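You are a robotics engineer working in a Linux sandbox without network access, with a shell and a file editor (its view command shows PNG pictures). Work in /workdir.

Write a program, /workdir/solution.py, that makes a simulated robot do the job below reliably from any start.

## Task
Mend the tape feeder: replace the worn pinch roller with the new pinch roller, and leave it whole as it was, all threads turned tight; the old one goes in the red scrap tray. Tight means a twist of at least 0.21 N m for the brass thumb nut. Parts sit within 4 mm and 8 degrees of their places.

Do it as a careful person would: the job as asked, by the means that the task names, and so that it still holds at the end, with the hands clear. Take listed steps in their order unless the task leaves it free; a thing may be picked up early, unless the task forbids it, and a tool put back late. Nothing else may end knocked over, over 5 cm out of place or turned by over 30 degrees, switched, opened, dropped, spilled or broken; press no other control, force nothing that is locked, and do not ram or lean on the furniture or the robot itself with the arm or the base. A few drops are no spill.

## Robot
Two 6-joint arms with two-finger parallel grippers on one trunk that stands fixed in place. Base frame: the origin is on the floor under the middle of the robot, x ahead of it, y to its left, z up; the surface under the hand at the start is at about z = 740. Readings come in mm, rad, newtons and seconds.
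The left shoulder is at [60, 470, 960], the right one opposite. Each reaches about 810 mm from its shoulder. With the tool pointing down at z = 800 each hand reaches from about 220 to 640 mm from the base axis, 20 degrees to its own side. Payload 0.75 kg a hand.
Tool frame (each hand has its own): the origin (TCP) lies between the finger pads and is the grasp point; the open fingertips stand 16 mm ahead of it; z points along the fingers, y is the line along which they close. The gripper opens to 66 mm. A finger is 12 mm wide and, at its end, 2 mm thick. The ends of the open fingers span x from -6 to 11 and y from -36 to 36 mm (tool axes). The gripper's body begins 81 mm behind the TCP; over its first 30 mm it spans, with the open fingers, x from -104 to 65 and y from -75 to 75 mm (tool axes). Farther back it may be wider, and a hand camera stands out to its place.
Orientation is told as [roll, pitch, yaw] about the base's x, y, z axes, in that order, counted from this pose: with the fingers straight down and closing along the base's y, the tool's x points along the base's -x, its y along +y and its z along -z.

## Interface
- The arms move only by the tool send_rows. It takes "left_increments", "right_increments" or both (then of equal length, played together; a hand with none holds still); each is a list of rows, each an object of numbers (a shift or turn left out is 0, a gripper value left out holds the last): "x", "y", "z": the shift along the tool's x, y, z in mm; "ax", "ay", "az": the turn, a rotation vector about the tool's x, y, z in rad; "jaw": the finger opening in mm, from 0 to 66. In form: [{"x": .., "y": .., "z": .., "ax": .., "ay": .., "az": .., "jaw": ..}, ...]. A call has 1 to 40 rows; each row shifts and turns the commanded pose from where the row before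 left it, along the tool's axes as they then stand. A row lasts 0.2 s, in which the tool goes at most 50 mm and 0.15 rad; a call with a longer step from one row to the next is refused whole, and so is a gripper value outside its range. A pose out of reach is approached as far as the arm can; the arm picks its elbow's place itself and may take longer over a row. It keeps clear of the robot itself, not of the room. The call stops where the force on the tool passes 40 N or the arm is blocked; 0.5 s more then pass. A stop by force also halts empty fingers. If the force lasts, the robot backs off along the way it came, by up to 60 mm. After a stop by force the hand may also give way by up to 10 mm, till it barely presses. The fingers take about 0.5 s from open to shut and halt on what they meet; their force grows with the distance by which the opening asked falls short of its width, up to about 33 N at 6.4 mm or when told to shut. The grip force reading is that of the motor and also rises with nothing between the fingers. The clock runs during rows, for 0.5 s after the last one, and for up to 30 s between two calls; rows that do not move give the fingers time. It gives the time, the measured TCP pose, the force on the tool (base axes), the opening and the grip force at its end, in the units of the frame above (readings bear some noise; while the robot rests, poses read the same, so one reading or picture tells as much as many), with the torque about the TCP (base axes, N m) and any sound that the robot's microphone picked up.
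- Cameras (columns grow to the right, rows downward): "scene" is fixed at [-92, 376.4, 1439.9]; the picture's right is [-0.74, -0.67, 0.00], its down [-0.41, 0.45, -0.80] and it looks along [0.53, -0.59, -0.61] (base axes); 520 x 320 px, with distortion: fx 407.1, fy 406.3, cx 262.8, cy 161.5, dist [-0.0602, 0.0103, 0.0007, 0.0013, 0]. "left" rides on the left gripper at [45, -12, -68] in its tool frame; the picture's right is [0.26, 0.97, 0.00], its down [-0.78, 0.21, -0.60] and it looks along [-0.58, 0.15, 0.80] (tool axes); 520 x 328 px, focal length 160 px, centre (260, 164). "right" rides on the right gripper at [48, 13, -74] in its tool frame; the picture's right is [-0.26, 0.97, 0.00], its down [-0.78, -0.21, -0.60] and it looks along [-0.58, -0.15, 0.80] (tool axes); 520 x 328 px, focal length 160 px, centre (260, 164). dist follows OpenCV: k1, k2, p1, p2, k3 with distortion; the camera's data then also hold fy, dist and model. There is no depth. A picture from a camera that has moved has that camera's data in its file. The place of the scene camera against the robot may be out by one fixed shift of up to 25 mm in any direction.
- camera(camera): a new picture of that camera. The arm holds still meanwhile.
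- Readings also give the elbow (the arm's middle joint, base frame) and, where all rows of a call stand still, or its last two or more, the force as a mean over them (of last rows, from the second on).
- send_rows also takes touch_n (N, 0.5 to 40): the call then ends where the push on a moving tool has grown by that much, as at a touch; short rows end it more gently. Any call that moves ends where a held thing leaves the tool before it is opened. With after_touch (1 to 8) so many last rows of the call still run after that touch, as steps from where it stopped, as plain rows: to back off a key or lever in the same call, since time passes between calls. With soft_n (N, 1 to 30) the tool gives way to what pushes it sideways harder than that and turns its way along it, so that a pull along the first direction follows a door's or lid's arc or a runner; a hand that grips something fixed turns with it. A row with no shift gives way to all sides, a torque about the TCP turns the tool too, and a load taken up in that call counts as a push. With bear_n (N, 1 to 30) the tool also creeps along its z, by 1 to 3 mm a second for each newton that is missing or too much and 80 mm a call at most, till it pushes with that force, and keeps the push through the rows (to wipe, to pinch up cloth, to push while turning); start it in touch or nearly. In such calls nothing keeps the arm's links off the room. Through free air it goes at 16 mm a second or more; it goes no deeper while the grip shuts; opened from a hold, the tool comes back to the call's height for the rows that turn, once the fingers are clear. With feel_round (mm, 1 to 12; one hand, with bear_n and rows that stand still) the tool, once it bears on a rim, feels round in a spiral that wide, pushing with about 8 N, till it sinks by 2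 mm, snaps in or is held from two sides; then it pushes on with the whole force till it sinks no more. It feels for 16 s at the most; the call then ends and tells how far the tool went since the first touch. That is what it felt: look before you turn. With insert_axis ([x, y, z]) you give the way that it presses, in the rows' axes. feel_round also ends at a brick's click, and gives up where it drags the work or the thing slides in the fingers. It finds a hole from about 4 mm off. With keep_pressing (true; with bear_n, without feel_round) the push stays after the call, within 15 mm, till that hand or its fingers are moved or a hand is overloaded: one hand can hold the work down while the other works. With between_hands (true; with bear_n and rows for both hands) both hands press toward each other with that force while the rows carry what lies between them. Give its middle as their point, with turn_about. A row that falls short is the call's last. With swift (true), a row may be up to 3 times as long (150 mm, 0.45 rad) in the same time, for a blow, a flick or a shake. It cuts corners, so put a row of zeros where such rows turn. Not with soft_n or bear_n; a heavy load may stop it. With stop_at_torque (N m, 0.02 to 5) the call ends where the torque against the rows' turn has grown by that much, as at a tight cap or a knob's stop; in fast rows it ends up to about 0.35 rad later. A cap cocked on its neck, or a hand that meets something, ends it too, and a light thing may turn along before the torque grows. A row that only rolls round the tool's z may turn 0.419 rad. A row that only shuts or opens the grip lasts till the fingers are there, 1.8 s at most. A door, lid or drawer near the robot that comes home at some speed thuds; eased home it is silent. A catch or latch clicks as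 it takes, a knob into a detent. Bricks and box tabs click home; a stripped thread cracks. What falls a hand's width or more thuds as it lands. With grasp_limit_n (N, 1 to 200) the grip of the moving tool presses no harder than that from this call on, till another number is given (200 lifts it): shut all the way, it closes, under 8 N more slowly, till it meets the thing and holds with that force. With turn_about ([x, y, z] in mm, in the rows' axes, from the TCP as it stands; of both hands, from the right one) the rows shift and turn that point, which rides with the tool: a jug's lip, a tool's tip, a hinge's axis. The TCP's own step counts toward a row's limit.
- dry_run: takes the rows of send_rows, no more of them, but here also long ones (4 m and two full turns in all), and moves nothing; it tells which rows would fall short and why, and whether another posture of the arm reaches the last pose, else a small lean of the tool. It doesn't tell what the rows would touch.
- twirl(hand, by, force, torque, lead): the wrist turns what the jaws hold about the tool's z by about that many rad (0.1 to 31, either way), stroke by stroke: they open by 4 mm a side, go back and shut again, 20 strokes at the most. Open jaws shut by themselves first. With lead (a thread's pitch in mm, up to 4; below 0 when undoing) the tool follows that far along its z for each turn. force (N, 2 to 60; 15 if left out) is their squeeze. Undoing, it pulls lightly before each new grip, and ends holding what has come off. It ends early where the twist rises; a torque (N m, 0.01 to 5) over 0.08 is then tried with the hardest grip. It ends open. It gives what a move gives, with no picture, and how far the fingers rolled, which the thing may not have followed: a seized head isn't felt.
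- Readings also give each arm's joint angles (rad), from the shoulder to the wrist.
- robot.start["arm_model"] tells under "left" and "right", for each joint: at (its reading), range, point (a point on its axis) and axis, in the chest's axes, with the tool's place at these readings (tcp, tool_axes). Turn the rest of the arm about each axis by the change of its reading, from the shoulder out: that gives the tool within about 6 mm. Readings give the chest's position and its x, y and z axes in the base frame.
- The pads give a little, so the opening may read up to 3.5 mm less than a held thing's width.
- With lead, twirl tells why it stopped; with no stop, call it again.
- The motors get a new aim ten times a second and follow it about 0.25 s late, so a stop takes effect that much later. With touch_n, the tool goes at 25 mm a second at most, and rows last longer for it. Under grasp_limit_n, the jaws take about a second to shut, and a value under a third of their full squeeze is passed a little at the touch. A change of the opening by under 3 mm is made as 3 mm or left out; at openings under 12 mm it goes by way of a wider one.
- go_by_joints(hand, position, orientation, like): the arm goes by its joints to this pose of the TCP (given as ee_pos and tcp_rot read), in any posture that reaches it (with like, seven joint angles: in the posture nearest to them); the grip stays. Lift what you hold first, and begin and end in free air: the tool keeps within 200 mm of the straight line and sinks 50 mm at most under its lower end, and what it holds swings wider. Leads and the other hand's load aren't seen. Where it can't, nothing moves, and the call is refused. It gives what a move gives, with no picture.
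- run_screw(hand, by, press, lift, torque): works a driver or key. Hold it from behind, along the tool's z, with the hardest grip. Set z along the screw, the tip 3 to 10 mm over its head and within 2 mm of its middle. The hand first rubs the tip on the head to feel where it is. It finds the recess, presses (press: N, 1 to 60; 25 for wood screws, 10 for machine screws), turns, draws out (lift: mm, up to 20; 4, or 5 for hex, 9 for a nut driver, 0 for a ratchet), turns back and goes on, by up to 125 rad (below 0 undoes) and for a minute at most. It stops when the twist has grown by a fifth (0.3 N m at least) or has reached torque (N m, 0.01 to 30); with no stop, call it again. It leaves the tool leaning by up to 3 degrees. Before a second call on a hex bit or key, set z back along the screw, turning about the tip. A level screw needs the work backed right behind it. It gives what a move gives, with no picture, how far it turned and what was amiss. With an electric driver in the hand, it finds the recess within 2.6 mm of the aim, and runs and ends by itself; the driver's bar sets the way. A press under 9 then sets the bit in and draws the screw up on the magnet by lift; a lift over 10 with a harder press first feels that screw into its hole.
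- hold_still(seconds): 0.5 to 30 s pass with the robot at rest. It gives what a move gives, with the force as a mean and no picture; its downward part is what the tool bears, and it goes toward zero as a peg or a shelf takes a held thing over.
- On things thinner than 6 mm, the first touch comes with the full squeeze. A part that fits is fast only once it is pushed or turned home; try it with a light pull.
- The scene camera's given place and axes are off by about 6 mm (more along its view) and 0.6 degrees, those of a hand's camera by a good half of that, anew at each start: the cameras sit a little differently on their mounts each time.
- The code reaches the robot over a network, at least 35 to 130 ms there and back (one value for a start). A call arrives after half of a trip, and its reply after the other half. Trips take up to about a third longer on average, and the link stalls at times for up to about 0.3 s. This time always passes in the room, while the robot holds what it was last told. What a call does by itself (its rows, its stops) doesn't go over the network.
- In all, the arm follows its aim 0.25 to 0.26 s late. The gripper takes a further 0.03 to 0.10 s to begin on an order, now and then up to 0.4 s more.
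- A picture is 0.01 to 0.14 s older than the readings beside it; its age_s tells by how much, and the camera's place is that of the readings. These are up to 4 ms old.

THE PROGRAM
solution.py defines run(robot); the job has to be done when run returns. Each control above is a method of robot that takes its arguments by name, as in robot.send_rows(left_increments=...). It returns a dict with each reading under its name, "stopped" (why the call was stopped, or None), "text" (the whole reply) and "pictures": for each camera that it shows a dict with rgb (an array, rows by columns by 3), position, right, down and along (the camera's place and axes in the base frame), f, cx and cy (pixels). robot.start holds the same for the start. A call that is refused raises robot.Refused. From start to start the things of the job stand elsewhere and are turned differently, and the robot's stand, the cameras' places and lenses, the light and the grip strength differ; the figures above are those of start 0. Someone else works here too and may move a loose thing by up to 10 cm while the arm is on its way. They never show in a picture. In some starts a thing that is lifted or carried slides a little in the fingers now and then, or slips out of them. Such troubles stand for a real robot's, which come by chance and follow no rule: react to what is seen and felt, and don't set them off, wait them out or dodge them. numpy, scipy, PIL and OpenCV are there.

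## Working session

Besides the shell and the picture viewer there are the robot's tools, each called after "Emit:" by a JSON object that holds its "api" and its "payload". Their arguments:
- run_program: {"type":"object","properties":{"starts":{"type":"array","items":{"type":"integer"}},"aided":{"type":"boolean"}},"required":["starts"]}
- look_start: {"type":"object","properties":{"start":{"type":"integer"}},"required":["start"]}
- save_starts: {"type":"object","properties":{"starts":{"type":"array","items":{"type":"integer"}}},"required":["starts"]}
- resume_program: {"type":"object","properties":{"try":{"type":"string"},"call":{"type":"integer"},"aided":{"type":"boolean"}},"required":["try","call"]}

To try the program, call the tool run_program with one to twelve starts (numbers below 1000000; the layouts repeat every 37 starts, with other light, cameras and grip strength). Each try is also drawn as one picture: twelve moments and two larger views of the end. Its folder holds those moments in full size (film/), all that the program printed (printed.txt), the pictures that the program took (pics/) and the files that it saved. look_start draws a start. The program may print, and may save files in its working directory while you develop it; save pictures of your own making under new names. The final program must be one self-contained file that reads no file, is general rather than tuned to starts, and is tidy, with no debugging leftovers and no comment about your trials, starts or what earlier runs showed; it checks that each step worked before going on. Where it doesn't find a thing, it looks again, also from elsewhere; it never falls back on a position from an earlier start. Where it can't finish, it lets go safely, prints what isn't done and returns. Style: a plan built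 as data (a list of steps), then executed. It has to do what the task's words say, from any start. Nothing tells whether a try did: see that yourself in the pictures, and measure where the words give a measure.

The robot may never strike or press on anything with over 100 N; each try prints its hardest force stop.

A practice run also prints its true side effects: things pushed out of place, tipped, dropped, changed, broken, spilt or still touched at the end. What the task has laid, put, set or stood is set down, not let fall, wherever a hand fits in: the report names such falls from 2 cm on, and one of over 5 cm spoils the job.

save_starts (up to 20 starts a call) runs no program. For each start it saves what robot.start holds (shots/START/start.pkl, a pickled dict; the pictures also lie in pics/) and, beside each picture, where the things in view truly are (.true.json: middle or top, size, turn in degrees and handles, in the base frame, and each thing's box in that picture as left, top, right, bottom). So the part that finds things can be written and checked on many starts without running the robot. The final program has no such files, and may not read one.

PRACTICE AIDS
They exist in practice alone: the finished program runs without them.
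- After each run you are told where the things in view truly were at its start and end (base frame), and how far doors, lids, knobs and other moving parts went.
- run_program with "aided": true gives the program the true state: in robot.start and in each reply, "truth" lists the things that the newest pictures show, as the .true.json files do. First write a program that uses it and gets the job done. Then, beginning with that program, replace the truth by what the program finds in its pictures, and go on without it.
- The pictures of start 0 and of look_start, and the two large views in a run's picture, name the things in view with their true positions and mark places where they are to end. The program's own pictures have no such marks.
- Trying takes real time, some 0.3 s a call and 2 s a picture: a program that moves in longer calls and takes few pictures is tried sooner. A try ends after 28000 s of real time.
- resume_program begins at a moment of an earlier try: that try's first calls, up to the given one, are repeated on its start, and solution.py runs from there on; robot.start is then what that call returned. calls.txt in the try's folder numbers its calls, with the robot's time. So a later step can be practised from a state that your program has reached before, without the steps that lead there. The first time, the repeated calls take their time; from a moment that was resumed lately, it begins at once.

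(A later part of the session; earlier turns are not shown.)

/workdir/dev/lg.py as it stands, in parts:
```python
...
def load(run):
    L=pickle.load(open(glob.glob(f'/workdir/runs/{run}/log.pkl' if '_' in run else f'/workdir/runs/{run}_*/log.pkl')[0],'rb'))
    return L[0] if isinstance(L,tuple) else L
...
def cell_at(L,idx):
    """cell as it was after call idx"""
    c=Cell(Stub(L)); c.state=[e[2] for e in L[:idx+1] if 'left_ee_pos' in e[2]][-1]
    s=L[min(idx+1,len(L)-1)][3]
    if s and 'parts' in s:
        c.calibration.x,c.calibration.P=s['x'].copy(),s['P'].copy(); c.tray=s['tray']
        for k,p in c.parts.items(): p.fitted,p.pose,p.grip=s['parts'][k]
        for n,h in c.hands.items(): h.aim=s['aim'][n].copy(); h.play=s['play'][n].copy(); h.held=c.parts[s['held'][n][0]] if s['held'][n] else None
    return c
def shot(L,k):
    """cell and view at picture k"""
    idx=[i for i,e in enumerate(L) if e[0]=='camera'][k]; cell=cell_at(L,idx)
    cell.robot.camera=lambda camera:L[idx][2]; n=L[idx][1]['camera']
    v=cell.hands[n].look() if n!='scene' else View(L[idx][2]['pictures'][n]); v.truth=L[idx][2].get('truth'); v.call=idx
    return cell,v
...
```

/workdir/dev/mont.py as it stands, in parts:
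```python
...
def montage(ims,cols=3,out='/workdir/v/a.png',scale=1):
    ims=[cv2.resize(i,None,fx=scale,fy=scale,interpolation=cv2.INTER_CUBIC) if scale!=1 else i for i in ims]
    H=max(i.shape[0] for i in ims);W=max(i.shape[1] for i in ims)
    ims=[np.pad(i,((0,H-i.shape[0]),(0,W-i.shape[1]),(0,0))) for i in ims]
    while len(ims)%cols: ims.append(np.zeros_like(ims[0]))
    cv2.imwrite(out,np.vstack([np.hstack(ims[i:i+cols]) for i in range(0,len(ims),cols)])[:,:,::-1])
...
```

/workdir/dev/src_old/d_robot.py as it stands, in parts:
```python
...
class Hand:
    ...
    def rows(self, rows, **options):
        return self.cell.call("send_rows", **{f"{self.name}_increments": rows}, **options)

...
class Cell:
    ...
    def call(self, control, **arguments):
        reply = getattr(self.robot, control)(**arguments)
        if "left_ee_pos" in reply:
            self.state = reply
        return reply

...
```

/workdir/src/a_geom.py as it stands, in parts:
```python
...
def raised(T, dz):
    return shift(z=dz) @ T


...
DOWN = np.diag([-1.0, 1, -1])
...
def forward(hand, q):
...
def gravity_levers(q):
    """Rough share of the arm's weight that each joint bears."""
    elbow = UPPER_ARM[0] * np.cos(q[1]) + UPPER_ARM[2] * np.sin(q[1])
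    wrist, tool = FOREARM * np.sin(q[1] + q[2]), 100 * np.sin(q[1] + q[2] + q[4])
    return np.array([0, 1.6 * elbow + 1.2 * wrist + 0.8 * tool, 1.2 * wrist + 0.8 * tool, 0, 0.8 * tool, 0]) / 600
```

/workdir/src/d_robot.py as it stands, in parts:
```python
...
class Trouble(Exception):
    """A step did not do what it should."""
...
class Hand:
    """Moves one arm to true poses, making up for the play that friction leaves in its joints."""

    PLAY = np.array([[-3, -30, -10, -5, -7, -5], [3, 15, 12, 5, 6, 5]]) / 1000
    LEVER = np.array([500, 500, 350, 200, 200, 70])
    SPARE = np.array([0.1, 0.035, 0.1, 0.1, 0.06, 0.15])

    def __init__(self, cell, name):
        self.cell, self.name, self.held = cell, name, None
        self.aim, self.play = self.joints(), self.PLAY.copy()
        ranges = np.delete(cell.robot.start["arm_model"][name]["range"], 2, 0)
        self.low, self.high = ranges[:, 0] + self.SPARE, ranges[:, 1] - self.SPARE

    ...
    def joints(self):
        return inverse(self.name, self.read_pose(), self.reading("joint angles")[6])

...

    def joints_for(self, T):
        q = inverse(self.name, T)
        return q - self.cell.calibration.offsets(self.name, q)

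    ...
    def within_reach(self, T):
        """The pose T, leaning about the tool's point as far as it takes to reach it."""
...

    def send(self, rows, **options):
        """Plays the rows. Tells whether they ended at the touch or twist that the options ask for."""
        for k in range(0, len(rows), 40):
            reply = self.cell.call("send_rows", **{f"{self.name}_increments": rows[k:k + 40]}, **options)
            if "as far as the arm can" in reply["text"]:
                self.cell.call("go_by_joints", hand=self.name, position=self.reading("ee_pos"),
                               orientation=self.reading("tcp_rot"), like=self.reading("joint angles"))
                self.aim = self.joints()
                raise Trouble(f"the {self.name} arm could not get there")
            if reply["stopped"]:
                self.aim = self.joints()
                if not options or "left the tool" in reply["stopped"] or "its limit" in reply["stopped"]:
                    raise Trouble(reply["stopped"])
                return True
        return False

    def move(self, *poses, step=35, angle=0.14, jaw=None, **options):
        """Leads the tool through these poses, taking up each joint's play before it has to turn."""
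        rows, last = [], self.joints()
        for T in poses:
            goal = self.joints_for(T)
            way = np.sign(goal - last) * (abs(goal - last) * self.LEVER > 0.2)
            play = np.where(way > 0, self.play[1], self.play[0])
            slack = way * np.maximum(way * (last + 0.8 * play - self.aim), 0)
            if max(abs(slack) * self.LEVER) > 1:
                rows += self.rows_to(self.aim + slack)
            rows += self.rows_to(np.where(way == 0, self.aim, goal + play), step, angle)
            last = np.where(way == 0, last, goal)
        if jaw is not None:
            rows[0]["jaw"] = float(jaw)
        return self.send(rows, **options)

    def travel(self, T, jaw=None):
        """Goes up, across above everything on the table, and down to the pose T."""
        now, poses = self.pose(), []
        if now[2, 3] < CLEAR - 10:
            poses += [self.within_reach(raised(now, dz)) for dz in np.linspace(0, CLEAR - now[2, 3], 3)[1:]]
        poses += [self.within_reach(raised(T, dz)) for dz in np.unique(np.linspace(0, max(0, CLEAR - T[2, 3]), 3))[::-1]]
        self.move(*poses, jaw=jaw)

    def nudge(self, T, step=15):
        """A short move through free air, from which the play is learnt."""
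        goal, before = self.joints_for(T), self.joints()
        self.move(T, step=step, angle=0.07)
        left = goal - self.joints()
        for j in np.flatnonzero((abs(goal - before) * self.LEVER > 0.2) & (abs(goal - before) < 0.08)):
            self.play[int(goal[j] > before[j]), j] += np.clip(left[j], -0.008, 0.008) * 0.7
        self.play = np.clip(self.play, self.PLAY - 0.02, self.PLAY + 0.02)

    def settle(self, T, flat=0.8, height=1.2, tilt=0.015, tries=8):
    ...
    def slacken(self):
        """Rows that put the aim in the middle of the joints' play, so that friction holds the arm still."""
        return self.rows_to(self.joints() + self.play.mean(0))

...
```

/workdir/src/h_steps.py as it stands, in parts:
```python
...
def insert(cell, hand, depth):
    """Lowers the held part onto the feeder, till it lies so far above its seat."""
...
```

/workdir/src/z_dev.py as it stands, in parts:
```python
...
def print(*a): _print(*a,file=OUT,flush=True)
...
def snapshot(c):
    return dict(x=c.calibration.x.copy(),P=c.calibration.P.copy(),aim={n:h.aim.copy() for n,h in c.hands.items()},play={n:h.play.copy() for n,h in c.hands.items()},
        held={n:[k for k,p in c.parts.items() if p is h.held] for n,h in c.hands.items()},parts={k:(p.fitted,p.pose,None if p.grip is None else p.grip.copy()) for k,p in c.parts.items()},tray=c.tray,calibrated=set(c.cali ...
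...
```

```bash
cd /workdir/src; python3 - <<'E'
import re
s=open('d_robot.py').read()
s=s.replace('''    PLAY = np.array([[-3, -30, -10, -5, -7, -5], [3, 15, 12, 5, 6, 5]]) / 1000
''','''    PLAY = np.array([[-3, -11.5, -7, -3, -5, -5], [3, 8, 5, 3, 5, 5]]) / 1000
    PLAY_BY_LOAD = np.array([[0, -31, -11, 0, 0, 0], [0, -10, -6, 0, 0, 0]]) / 1000
''')
s=s.replace('''        self.aim, self.play = self.joints(), self.PLAY.copy()
''','''        self.aim, self.adrift, self.extra_play = self.joints(), True, np.zeros((2, 6))
''')
s=s.replace('''    def joints_for(self, T):''','''    def play(self, q):
        """How far the aim has to lie below and above each joint's angle before the joint turns."""
        return self.PLAY + self.PLAY_BY_LOAD * gravity_levers(q) + self.extra_play

    def joints_for(self, T):''')
a=s.index('    def send(self, rows'); b=s.index('    def move(self')
s=s[:a]+'''    def anchor(self):
        """Tells the robot the aim outright, so that the rows count from a known pose again."""
        T = forward(self.name, self.aim)
        self.cell.call("go_by_joints", hand=self.name, position=T[:3, 3].tolist(), like=np.insert(self.aim, 2, 0).tolist(),
                       orientation=Rotation.from_matrix(T[:3, :3] @ DOWN).as_euler("xyz").tolist())
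        self.adrift = False

    def send(self, rows, **options):
        """Plays the rows. Tells whether they ended at the twist that the options ask for."""
        for k in range(0, len(rows), 40):
            reply = self.cell.call("send_rows", **{f"{self.name}_increments": rows[k:k + 40]}, **options)
            if "as far as the arm can" in reply["text"]:
                self.aim = self.joints()
                self.anchor()
                raise Trouble(f"the {self.name} arm could not get there")
            if reply["stopped"]:
                self.aim, self.adrift = self.joints(), True
                if "torque grew" not in reply["stopped"]:
                    raise Trouble(reply["stopped"].split(": ")[-1].split(";")[0])
                return True
        return False

'''+s[b:]
s=s.replace('''            play = np.where(way > 0, self.play[1], self.play[0])
''','''            play = np.choose(way > 0, self.play(goal))
''').replace('''way * (last + 0.8 * play - self.aim)''','''way * (last + np.choose(way > 0, self.play(last)) - self.aim) - 0.002''')
s=s.replace('''            self.play[int(goal[j] > before[j]), j] += np.clip(left[j], -0.008, 0.008) * 0.7
        self.play = np.clip(self.play, self.PLAY - 0.02, self.PLAY + 0.02)
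''','''            self.extra_play[int(goal[j] > before[j]), j] += np.clip(left[j], -0.005, 0.005) * 0.6
        self.extra_play = np.clip(self.extra_play, -0.01, 0.01)
''')
s=s.replace("self.joints() + self.play.mean(0)","self.joints() + self.play(self.joints()).mean(0)")
s=s.replace('''        poses += [self.within_reach(raised(T, dz)) for dz in np.unique''','''        if self.adrift:
            self.move(*poses)
            self.anchor()
            poses = []
        poses += [self.within_reach(raised(T, dz)) for dz in np.unique''')
open('d_robot.py','w').write(s)
s=open('z_dev.py').read()
s=s.replace("h.play.copy()","h.extra_play.copy()").replace("h.play=s['play']","h.adrift=False; h.extra_play=s['play']")
open('z_dev.py','w').write(s)
s=open('../dev/lg.py').read().replace("h.play=s['play']","h.extra_play=s['play']"); open('../dev/lg.py','w').write(s)
E
cd ../dev; python3 - <<'E'
from lg import *
ims=[]
for s in (0,3,7,12,19,23,28,33,36):
    d=pickle.load(open(f'/workdir/shots/{s}/start.pkl','rb')); im=d['pictures']['scene']['rgb'].copy(); cv2.putText(im,str(s),(3,14),0,.5,(255,255,0),1); ims.append(im); print(s,d['pictures']['scene']['position'],d['pictures']['scene']['along'],d['pictures']['scene']['f'])
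montage(ims,3)
E
```

```text
0 [ -92.   376.4 1439.9] [ 0.53 -0.59 -0.61] 407.1
3 [  44.9  -89.2 1691. ] [ 0.36  0.03 -0.93] 407.1
7 [  53.3  -60.  2087.1] [ 0.21 -0.06 -0.98] 402.5
12 [ 224.4  717.8 1323.8] [ 0.29 -0.8  -0.52] 407.1
19 [ 105.3  -27.  1854.6] [ 0.23 -0.01 -0.97] 386.7
23 [ 182.8   28.7 1755.5] [ 0.24 -0.19 -0.95] 405.2
28 [ 130.9  -14.1 2032.9] [ 0.22 -0.12 -0.97] 407.1
33 [  10.8 -266.1 2039.6] [ 0.39  0.18 -0.91] 407.1
36 [-408.5 -573.4 1718.4] [ 0.61  0.43 -0.66] 407.1
```

View /workdir/v/a.png

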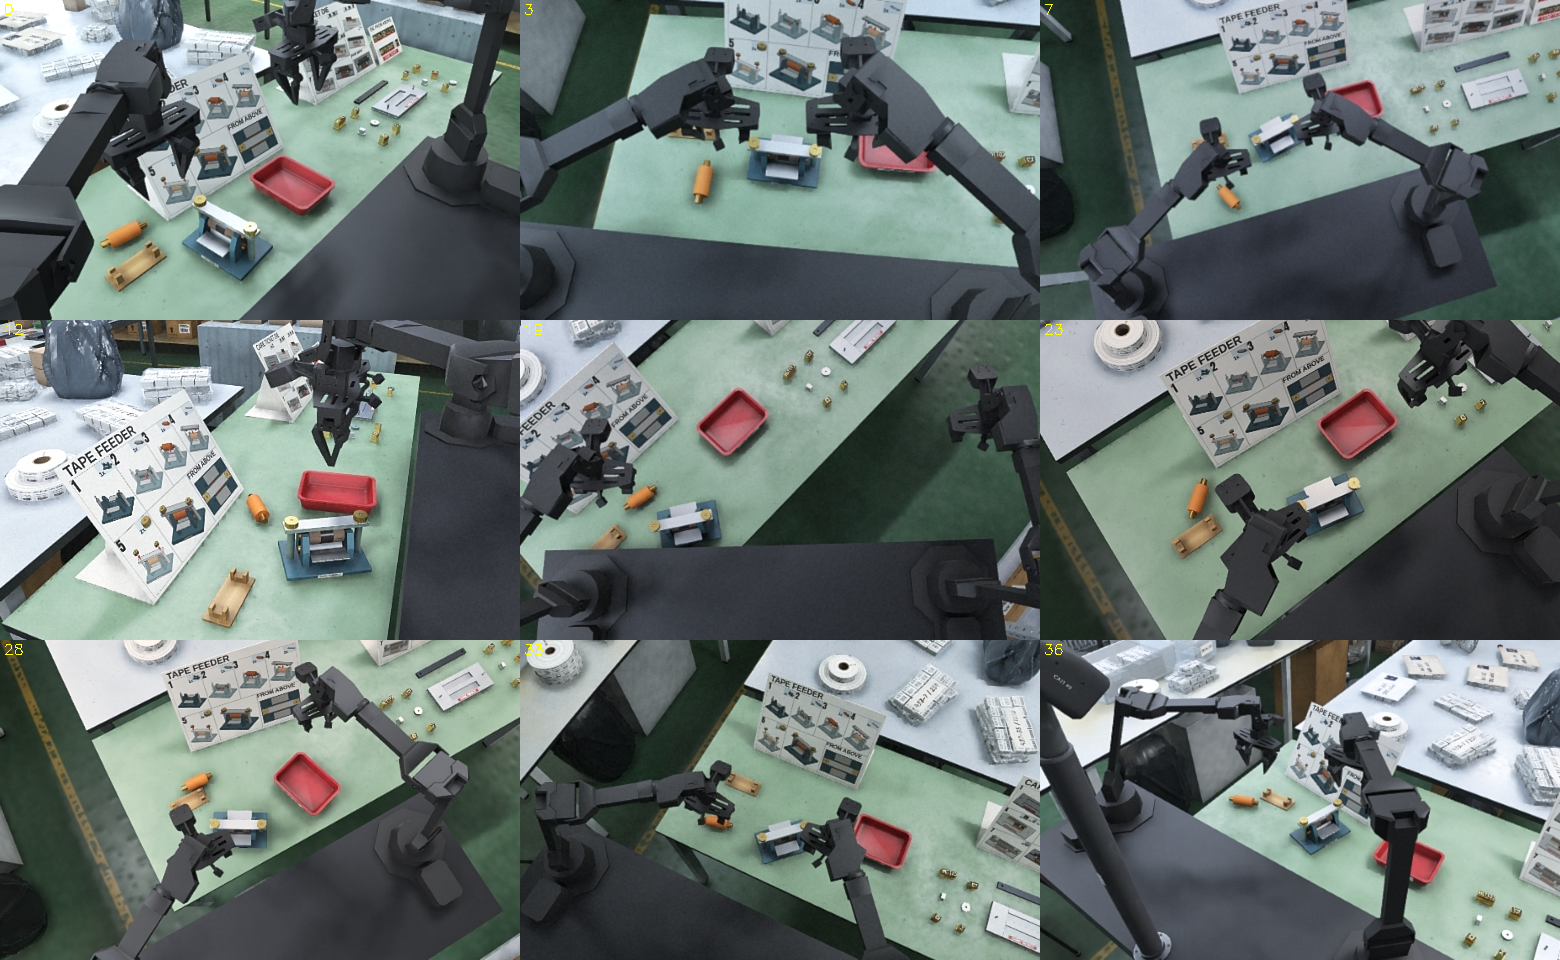

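View /workdir/v/layouts.png

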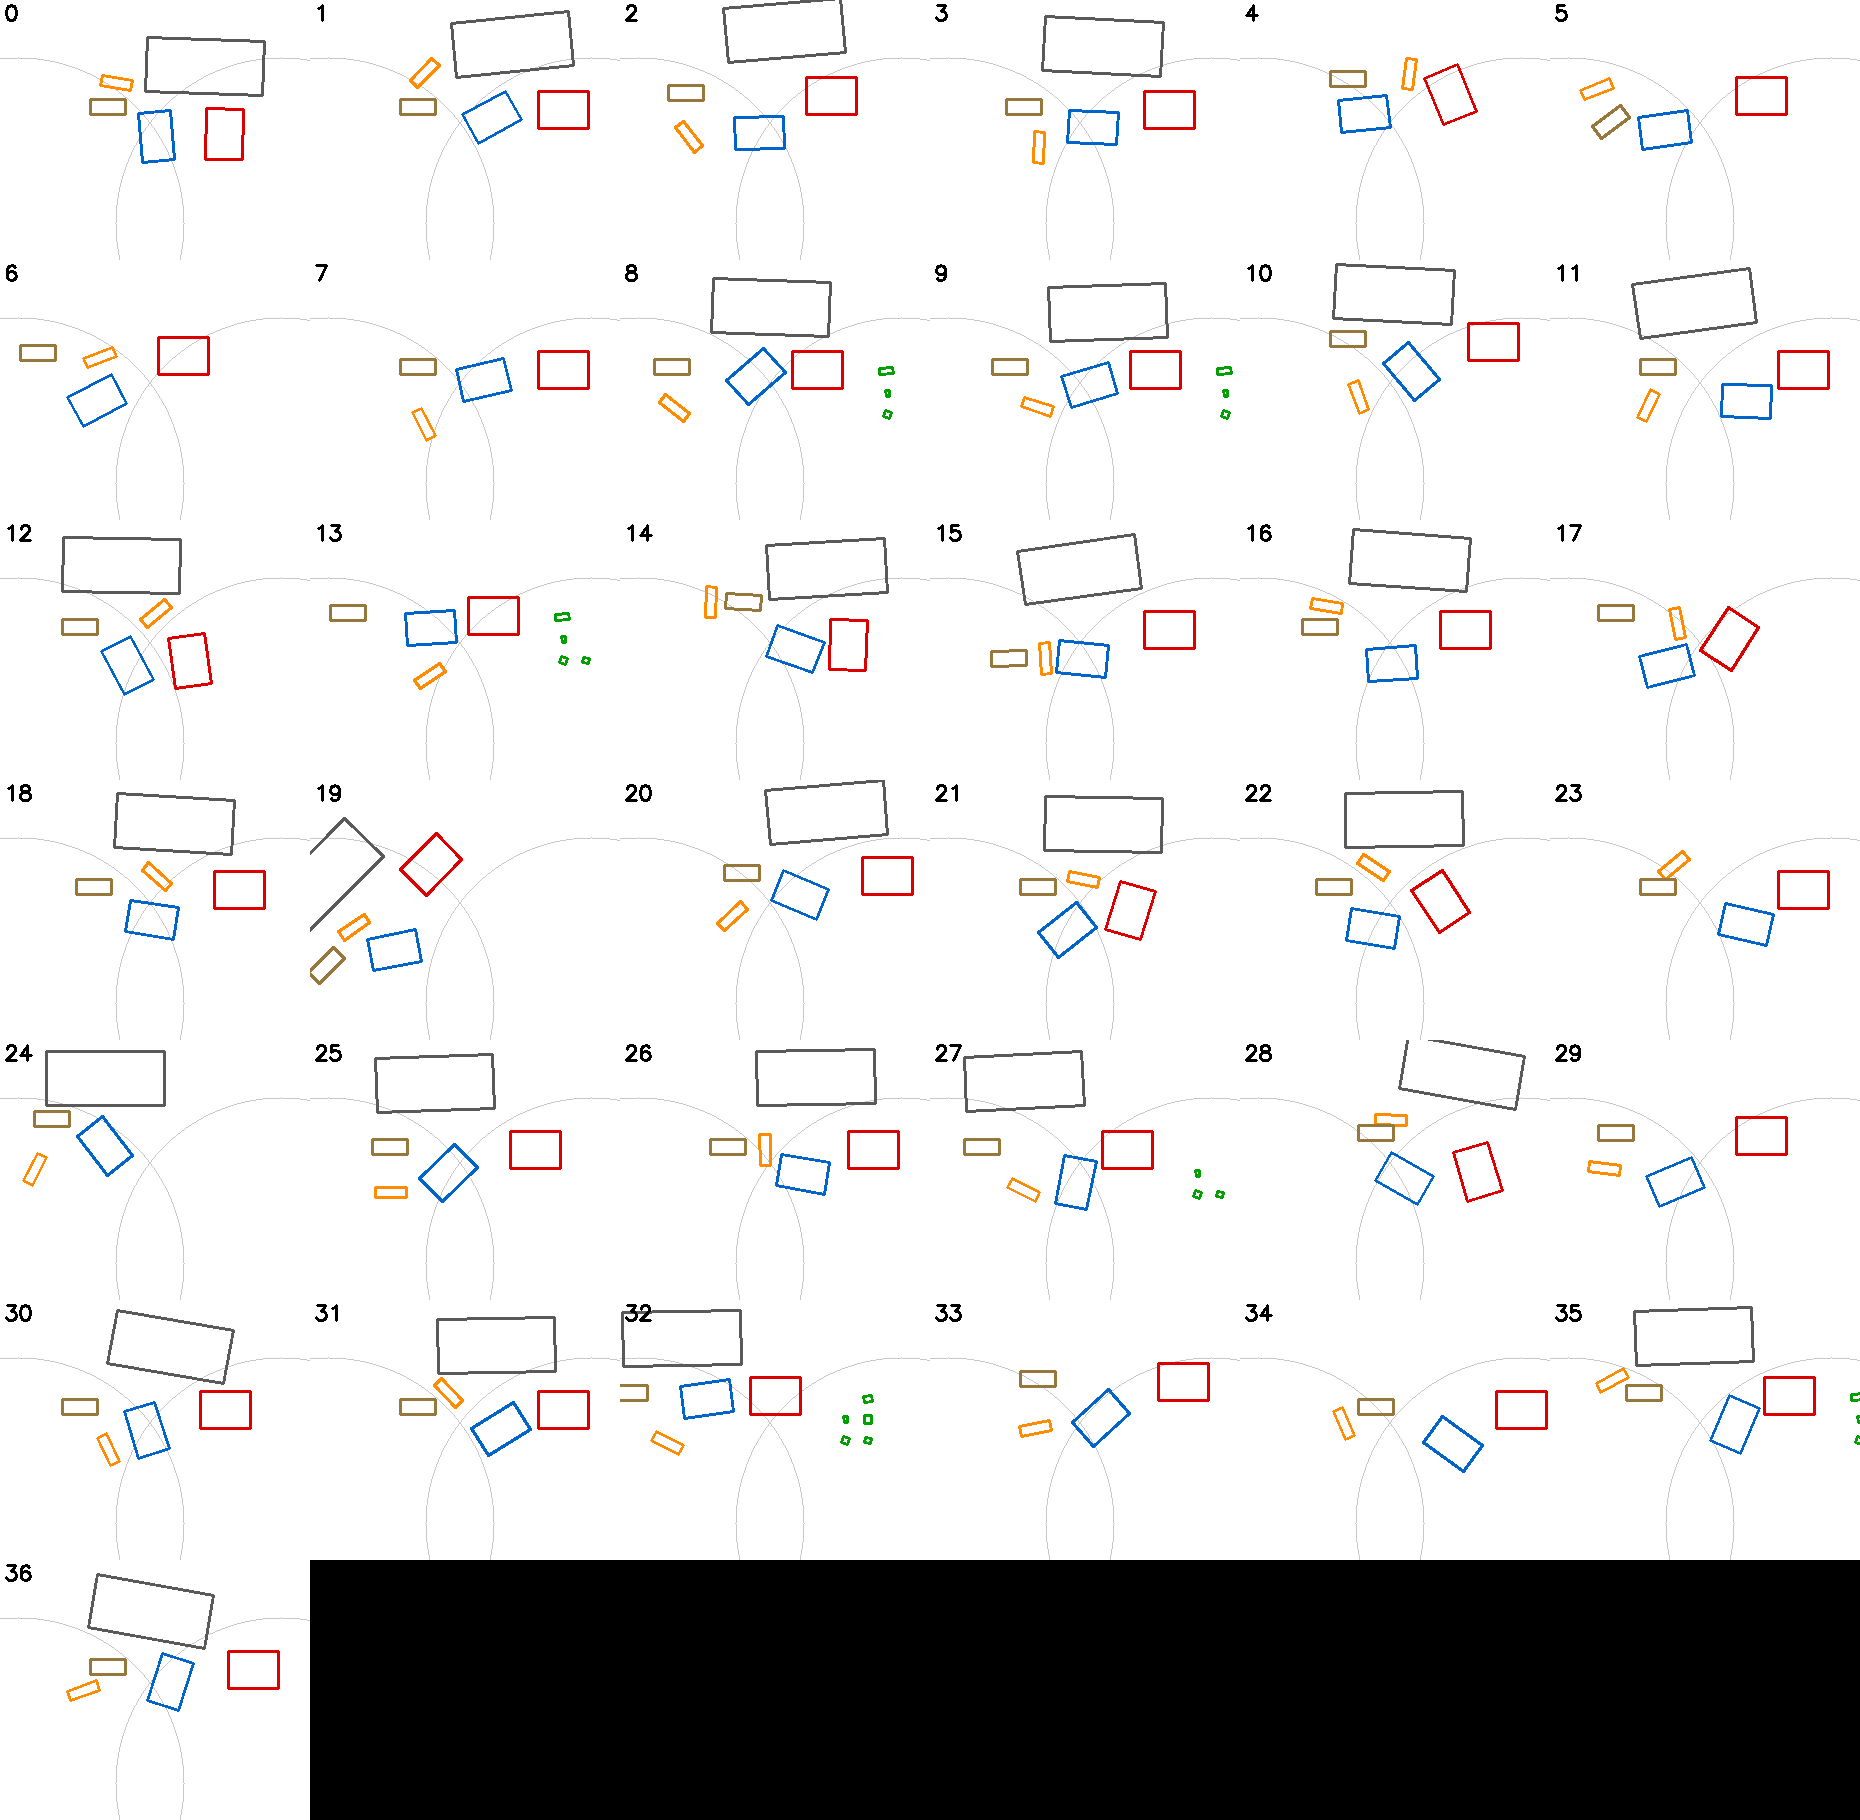

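```bash
cd /workdir/src && wc -l *.py && cat a_geom.py b_shapes.py
```

```text
  129 a_geom.py
  143 b_shapes.py
  144 c_vision.py
  258 d_robot.py
  132 e_cell.py
  114 g_ways.py
  207 h_steps.py
   22 x1.py
   51 x2.py
   14 x3.py
   32 x4.py
   30 x5.py
   17 x6.py
   85 z_dev.py
 1378 total
"""Mends the tape feeder: swaps its pinch roller and closes it up again.

Lengths are in mm and angles in rad. Poses are 4 x 4 matrices.
"""
import copy

import cv2
import numpy as np
from scipy.spatial.transform import Rotation

TABLE = 740.0
HANDS = ("left", "right")


# ---------------------------------------------------------------- geometry

def turn(vector):
    return Rotation.from_rotvec(vector).as_matrix()


def rx(a):
    c, s = np.cos(a), np.sin(a)
    return np.array([[1.0, 0, 0], [0, c, -s], [0, s, c]])


def ry(a):
    c, s = np.cos(a), np.sin(a)
    return np.array([[c, 0, s], [0, 1.0, 0], [-s, 0, c]])


def rz(a):
    c, s = np.cos(a), np.sin(a)
    return np.array([[c, -s, 0], [s, c, 0], [0, 0, 1.0]])


def frame(place=(0, 0, 0), axes=np.eye(3)):
    T = np.eye(4)
    T[:3, :3], T[:3, 3] = axes, place
    return T


def shift(x=0, y=0, z=0):
    return frame((x, y, z))


def raised(T, dz):
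    return shift(z=dz) @ T


def spun(T, angle, middle):
    """The pose T turned about the upright through middle."""
    return frame(middle, rz(angle)) @ shift(*-np.asarray(middle)) @ T


def inv(T):
    return frame(-T[:3, :3].T @ T[:3, 3], T[:3, :3].T)


def carry(T, points):
    return np.asarray(points) @ T[:3, :3].T + T[:3, 3]


def from_vector(v):
    return frame(v[:3], turn(v[3:]))


def to_vector(T):
    return np.r_[T[:3, 3], Rotation.from_matrix(T[:3, :3]).as_rotvec()]


def wrap(a, period=2 * np.pi):
    return (a + period / 2) % period - period / 2


def bearing(v):
    return np.arctan2(v[1], v[0])


def norm(v):
    return np.linalg.norm(v, axis=-1)


def slopes(f, x, steps):
    """Jacobian of f at x by forward differences."""
    f0 = f(x)
    return np.stack([(f(x + d) - f0) / d.sum() for d in np.eye(len(x)) * steps], -1)


# -------------------------------------------------------------- kinematics

DOWN = np.diag([-1.0, 1, -1])
SIDE = {"left": -1, "right": 1}
SHOULDER = {h: np.array([60.0, -470.0 * s, 960.0]) for h, s in SIDE.items()}
UPPER_ARM = np.array([60.0, 0, 300.0])
FOREARM, WRIST = 300.0, 199.8


def forward(hand, q):
    s = SIDE[hand]
    swing = rz(s * q[0])
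    forearm = swing @ ry(q[1] + q[2])
    axes = forearm @ rz(s * q[3]) @ ry(q[4]) @ rz(s * q[5])
    place = SHOULDER[hand] + swing @ ry(q[1]) @ UPPER_ARM + forearm[:, 2] * FOREARM + axes[:, 2] * WRIST
    return frame(place, axes)


def wrist_of(hand, T):
    return T[:3, 3] - T[:3, 2] * WRIST - SHOULDER[hand]


def inverse(hand, T, roll=0.0):
    """Joint angles for a tool pose, the last one taken nearest to roll."""
    s, w = SIDE[hand], wrist_of(hand, T)
    upper, crank = norm(UPPER_ARM), np.arctan2(UPPER_ARM[0], UPPER_ARM[2])
    bend = np.arccos(np.clip((w @ w - upper ** 2 - FOREARM ** 2) / (2 * upper * FOREARM), -1, 1))
    lift = np.arctan2(norm(w[:2]), w[2]) - np.arctan2(FOREARM * np.sin(bend), upper + FOREARM * np.cos(bend))
    M = (rz(bearing(w)) @ ry(lift + bend)).T @ T[:3, :3]
    last = s * np.arctan2(M[2, 1], -M[2, 0])
    return np.array([s * bearing(w), lift - crank, bend + crank, s * bearing(M[:, 2]),
                     np.arccos(np.clip(M[2, 2], -1, 1)), roll + wrap(last - roll)])


def gravity_levers(q):
    """Rough share of the arm's weight that each joint bears."""
    elbow = UPPER_ARM[0] * np.cos(q[1]) + UPPER_ARM[2] * np.sin(q[1])
    wrist, tool = FOREARM * np.sin(q[1] + q[2]), 100 * np.sin(q[1] + q[2] + q[4])
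    return np.array([0, 1.6 * elbow + 1.2 * wrist + 0.8 * tool, 1.2 * wrist + 0.8 * tool, 0, 0.8 * tool, 0]) / 600


# ------------------------------------------------------------------ shapes

class Solid:
    """Convex body spanned between two rings of corners."""

    def __init__(self, A, B, paint, smooth=False):
        A, B = np.array(A, float), np.array(B, float)
        n, middle = len(A), (A.mean(0) + B.mean(0)) / 2

        def outward(N, P):
            return N / norm(N)[:, None] * np.sign(np.sum(N * (P - middle), 1))[:, None]

        sides = outward(np.cross(np.roll(A, -1, 0) - A, B - A), A)
        U, V = [np.tile(outward(np.cross(X[1] - X[0], X[2] - X[1])[None], X[:1]), (n, 1)) for X in (A, B)]
        self.normals = np.vstack([sides, U[:1], V[:1]])
        self.offsets = np.sum(self.normals * np.vstack([A, A[:1], B[:1]]), 1)
        self.starts, self.ends = np.vstack([A, B, A]), np.vstack([np.roll(A, -1, 0), np.roll(B, -1, 0), B])
        self.face1, self.face2 = np.vstack([sides] * 3), np.vstack([U, V, np.roll(sides, 1, 0)])
        self.smooth = np.r_[np.zeros(2 * n, bool), np.full(n, smooth)]
        self.corners, self.paint = np.vstack([A, B]), paint

    def moved(self, T):
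        return Solid(*np.split(carry(T, self.corners), 2), self.paint, self.smooth[-1])

    def distance(self, points):
        """How far the points lie outside the nearest face; below zero inside."""
        return (points @ self.normals.T - self.offsets).max(-1)


def prism(outline, axis, span, paint, smooth=False):
    rings = [np.roll(np.c_[np.array(outline, float), np.full(len(outline), float(w))], axis + 1, 1) for w in span]
    return Solid(*rings, paint, smooth)


def box(x, y, z, paint):
    return prism([(x[0], y[0]), (x[1], y[0]), (x[1], y[1]), (x[0], y[1])], 2, z, paint)


def rod(middle, radius, axis, span, paint, n=24):
    a, r = np.arange(n) * 2 * np.pi / n, radius / (1 - (np.pi / n) ** 2 / 3)
    return prism(np.c_[middle[0] + r * np.cos(a), middle[1] + r * np.sin(a)], axis, span, paint, True)


class Model:
    """Solids with points sampled along their edges."""

    def __init__(self, solids, gap=3.0):
        def joined(key):
            return np.concatenate([getattr(s, key) for s in solids])

        a, b = joined("starts"), joined("ends")
        length = norm(b - a)
        counts = np.maximum(1, np.round(length / gap)).astype(int)
        edge = np.repeat(np.arange(len(a)), counts)
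        part = np.concatenate([(np.arange(k) + 0.5) / k for k in counts])
        self.solids = solids
        self.points = a[edge] + (b - a)[edge] * part[:, None]
        self.tangents = ((b - a) / length[:, None])[edge]
        self.face1, self.face2, self.smooth = joined("face1")[edge], joined("face2")[edge], joined("smooth")[edge]
        self.owner = np.repeat(np.arange(len(solids)), [len(s.starts) for s in solids])[edge]

    def hides(self, points, eye, owner=None):
        rays = (eye - points) / norm(eye - points)[:, None]
        hidden = np.zeros(len(points), bool)
        for i, solid in enumerate(self.solids):
            rate = rays @ solid.normals.T
            t = (solid.offsets - points @ solid.normals.T) / np.where(abs(rate) < 1e-9, 1e-9, rate)
            enter, leave = np.where(rate < 0, t, -1e9).max(1), np.where(rate >= 0, t, 1e9).min(1)
            hit = leave > np.maximum(enter, 0) + 0.3
            hidden |= hit if owner is None else hit & (owner != i)
        return hidden

    def visible(self, eye, outline_only=False):
        front1, front2 = [np.sum((eye - self.points) * n, 1) > 0 for n in (self.face1, self.face2)]
        i = np.flatnonzero(np.where(self.smooth | outline_only, front1 != front2, front1 | front2))
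        return i[~self.hides(self.points[i], eye, self.owner[i])]


# The feeder's own frame lies on the table under its middle, with x along the bridge.
POST_X, STUD_TOP, CHEEK_TOP = 70.0, 108.0, 81.4


def frame_solids():
    solids = [box((-87.2, 87.2), (-56.8, 56.8), (0, 11.5), "blue"), rod((0, 32), 16, 0, (-35, 35), "steel")]
    for s in (-1, 1):
        for t in (-1, 1):
            cheek = [(8.5, 11.5), (33.8, 11.5), (33.8, 49.4), (22, CHEEK_TOP), (9.8, CHEEK_TOP), (8.5, 76)]
            solids.append(prism(np.multiply(cheek, (t, 1)), 0, (s * 38.1, s * 51.8), "blue"))
        solids.append(box((-38.1, 38.1), (s * 21, s * 54.9), (44, 45.9), "white"))
        solids.append(rod((s * POST_X, 0), 7.8, 2, (11.5, 87.1), "steel"))
        solids.append(rod((s * POST_X, 0), 2.9, 2, (87.1, STUD_TOP - 0.7), "steel", 12))
    return solids


def nut_solids():
    return [rod((0, 0), 13.7, 2, (-6, 6), "brass"), rod((0, 0), 3.2, 2, (-6.05, 6.05), "hole", 16)]


def bridge_solids():
    solids = [box((-84.9, 84.9), (-14, 14), (-5, 5), "white")]
    for s in (-1, 1):
        solids.append(rod((s * POST_X, 0), 3.4, 2, (-5.05, 5.05), "hole", 16))
        solids.append(box((s * 39, s * 51), (-7, 7), (-17, -5), "steel"))
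    return solids


def roller_solids(paint):
    return [rod((0, 0), 17.9, 0, (-35.2, 35.2), paint), rod((0, 0), 7.4, 0, (-55, 55), "brass")]


def tray_solids():
    solids = [box((-74, 74), (-49, 49), (0, 4), "red")]
    for s in (-1, 1):
        solids.append(prism([(s * 49, 0), (s * 52, 0), (s * 65, 40), (s * 58, 40)], 0, (-85, 85), "red"))
        solids.append(prism([(0, s * 74), (0, s * 77), (40, s * 90), (40, s * 83)], 1, (-60, 60), "red"))
    return solids


def finger_ring(opening, side, back, extra=0.0):
    """The four corners of a finger's cross-section, so far back from its end."""
    x = (-1.45 - 0.358 * back, 8.26 + 0.203 * back)
    y = (opening / 2 + 0.08 + 0.099 * back, opening / 2 + 1.88 + 0.437 * back + extra)
    return [(x[i], side * y[j], 16 - back) for i, j in ((0, 0), (1, 0), (1, 1), (0, 1))]


def finger_solids(opening, near=(0, 0.0), far=(40, 0.0)):
    return [Solid(finger_ring(opening, s, *near), finger_ring(opening, s, *far), "black") for s in (-1, 1)]


def knuckle_solids(opening):
    return finger_solids(opening, (38, 0), (52, 10)) + finger_solids(opening, (52, 10), (85, 4))


def gripper_points(opening):
    """Points on the outside of the fingers, and points on the gripper's body and camera."""
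    fingers = [finger_ring(opening, s, back, 7 * (back > 45)) for s in (-1, 1) for back in (0, 8, 16, 26, 38, 55, 75)]
    x, y = np.mgrid[-104:65:11j, -75:75:9j].reshape(2, -1)
    return np.concatenate(fingers), np.vstack([np.c_[x, y, np.full(len(x), -81)], [(62, 0, -60)]])


ROBOT_FRONT = [box((-200, 165), (-700, 700), (600, 890), "black"), box((-200, 130), (-700, 700), (890, 980), "black")]
```

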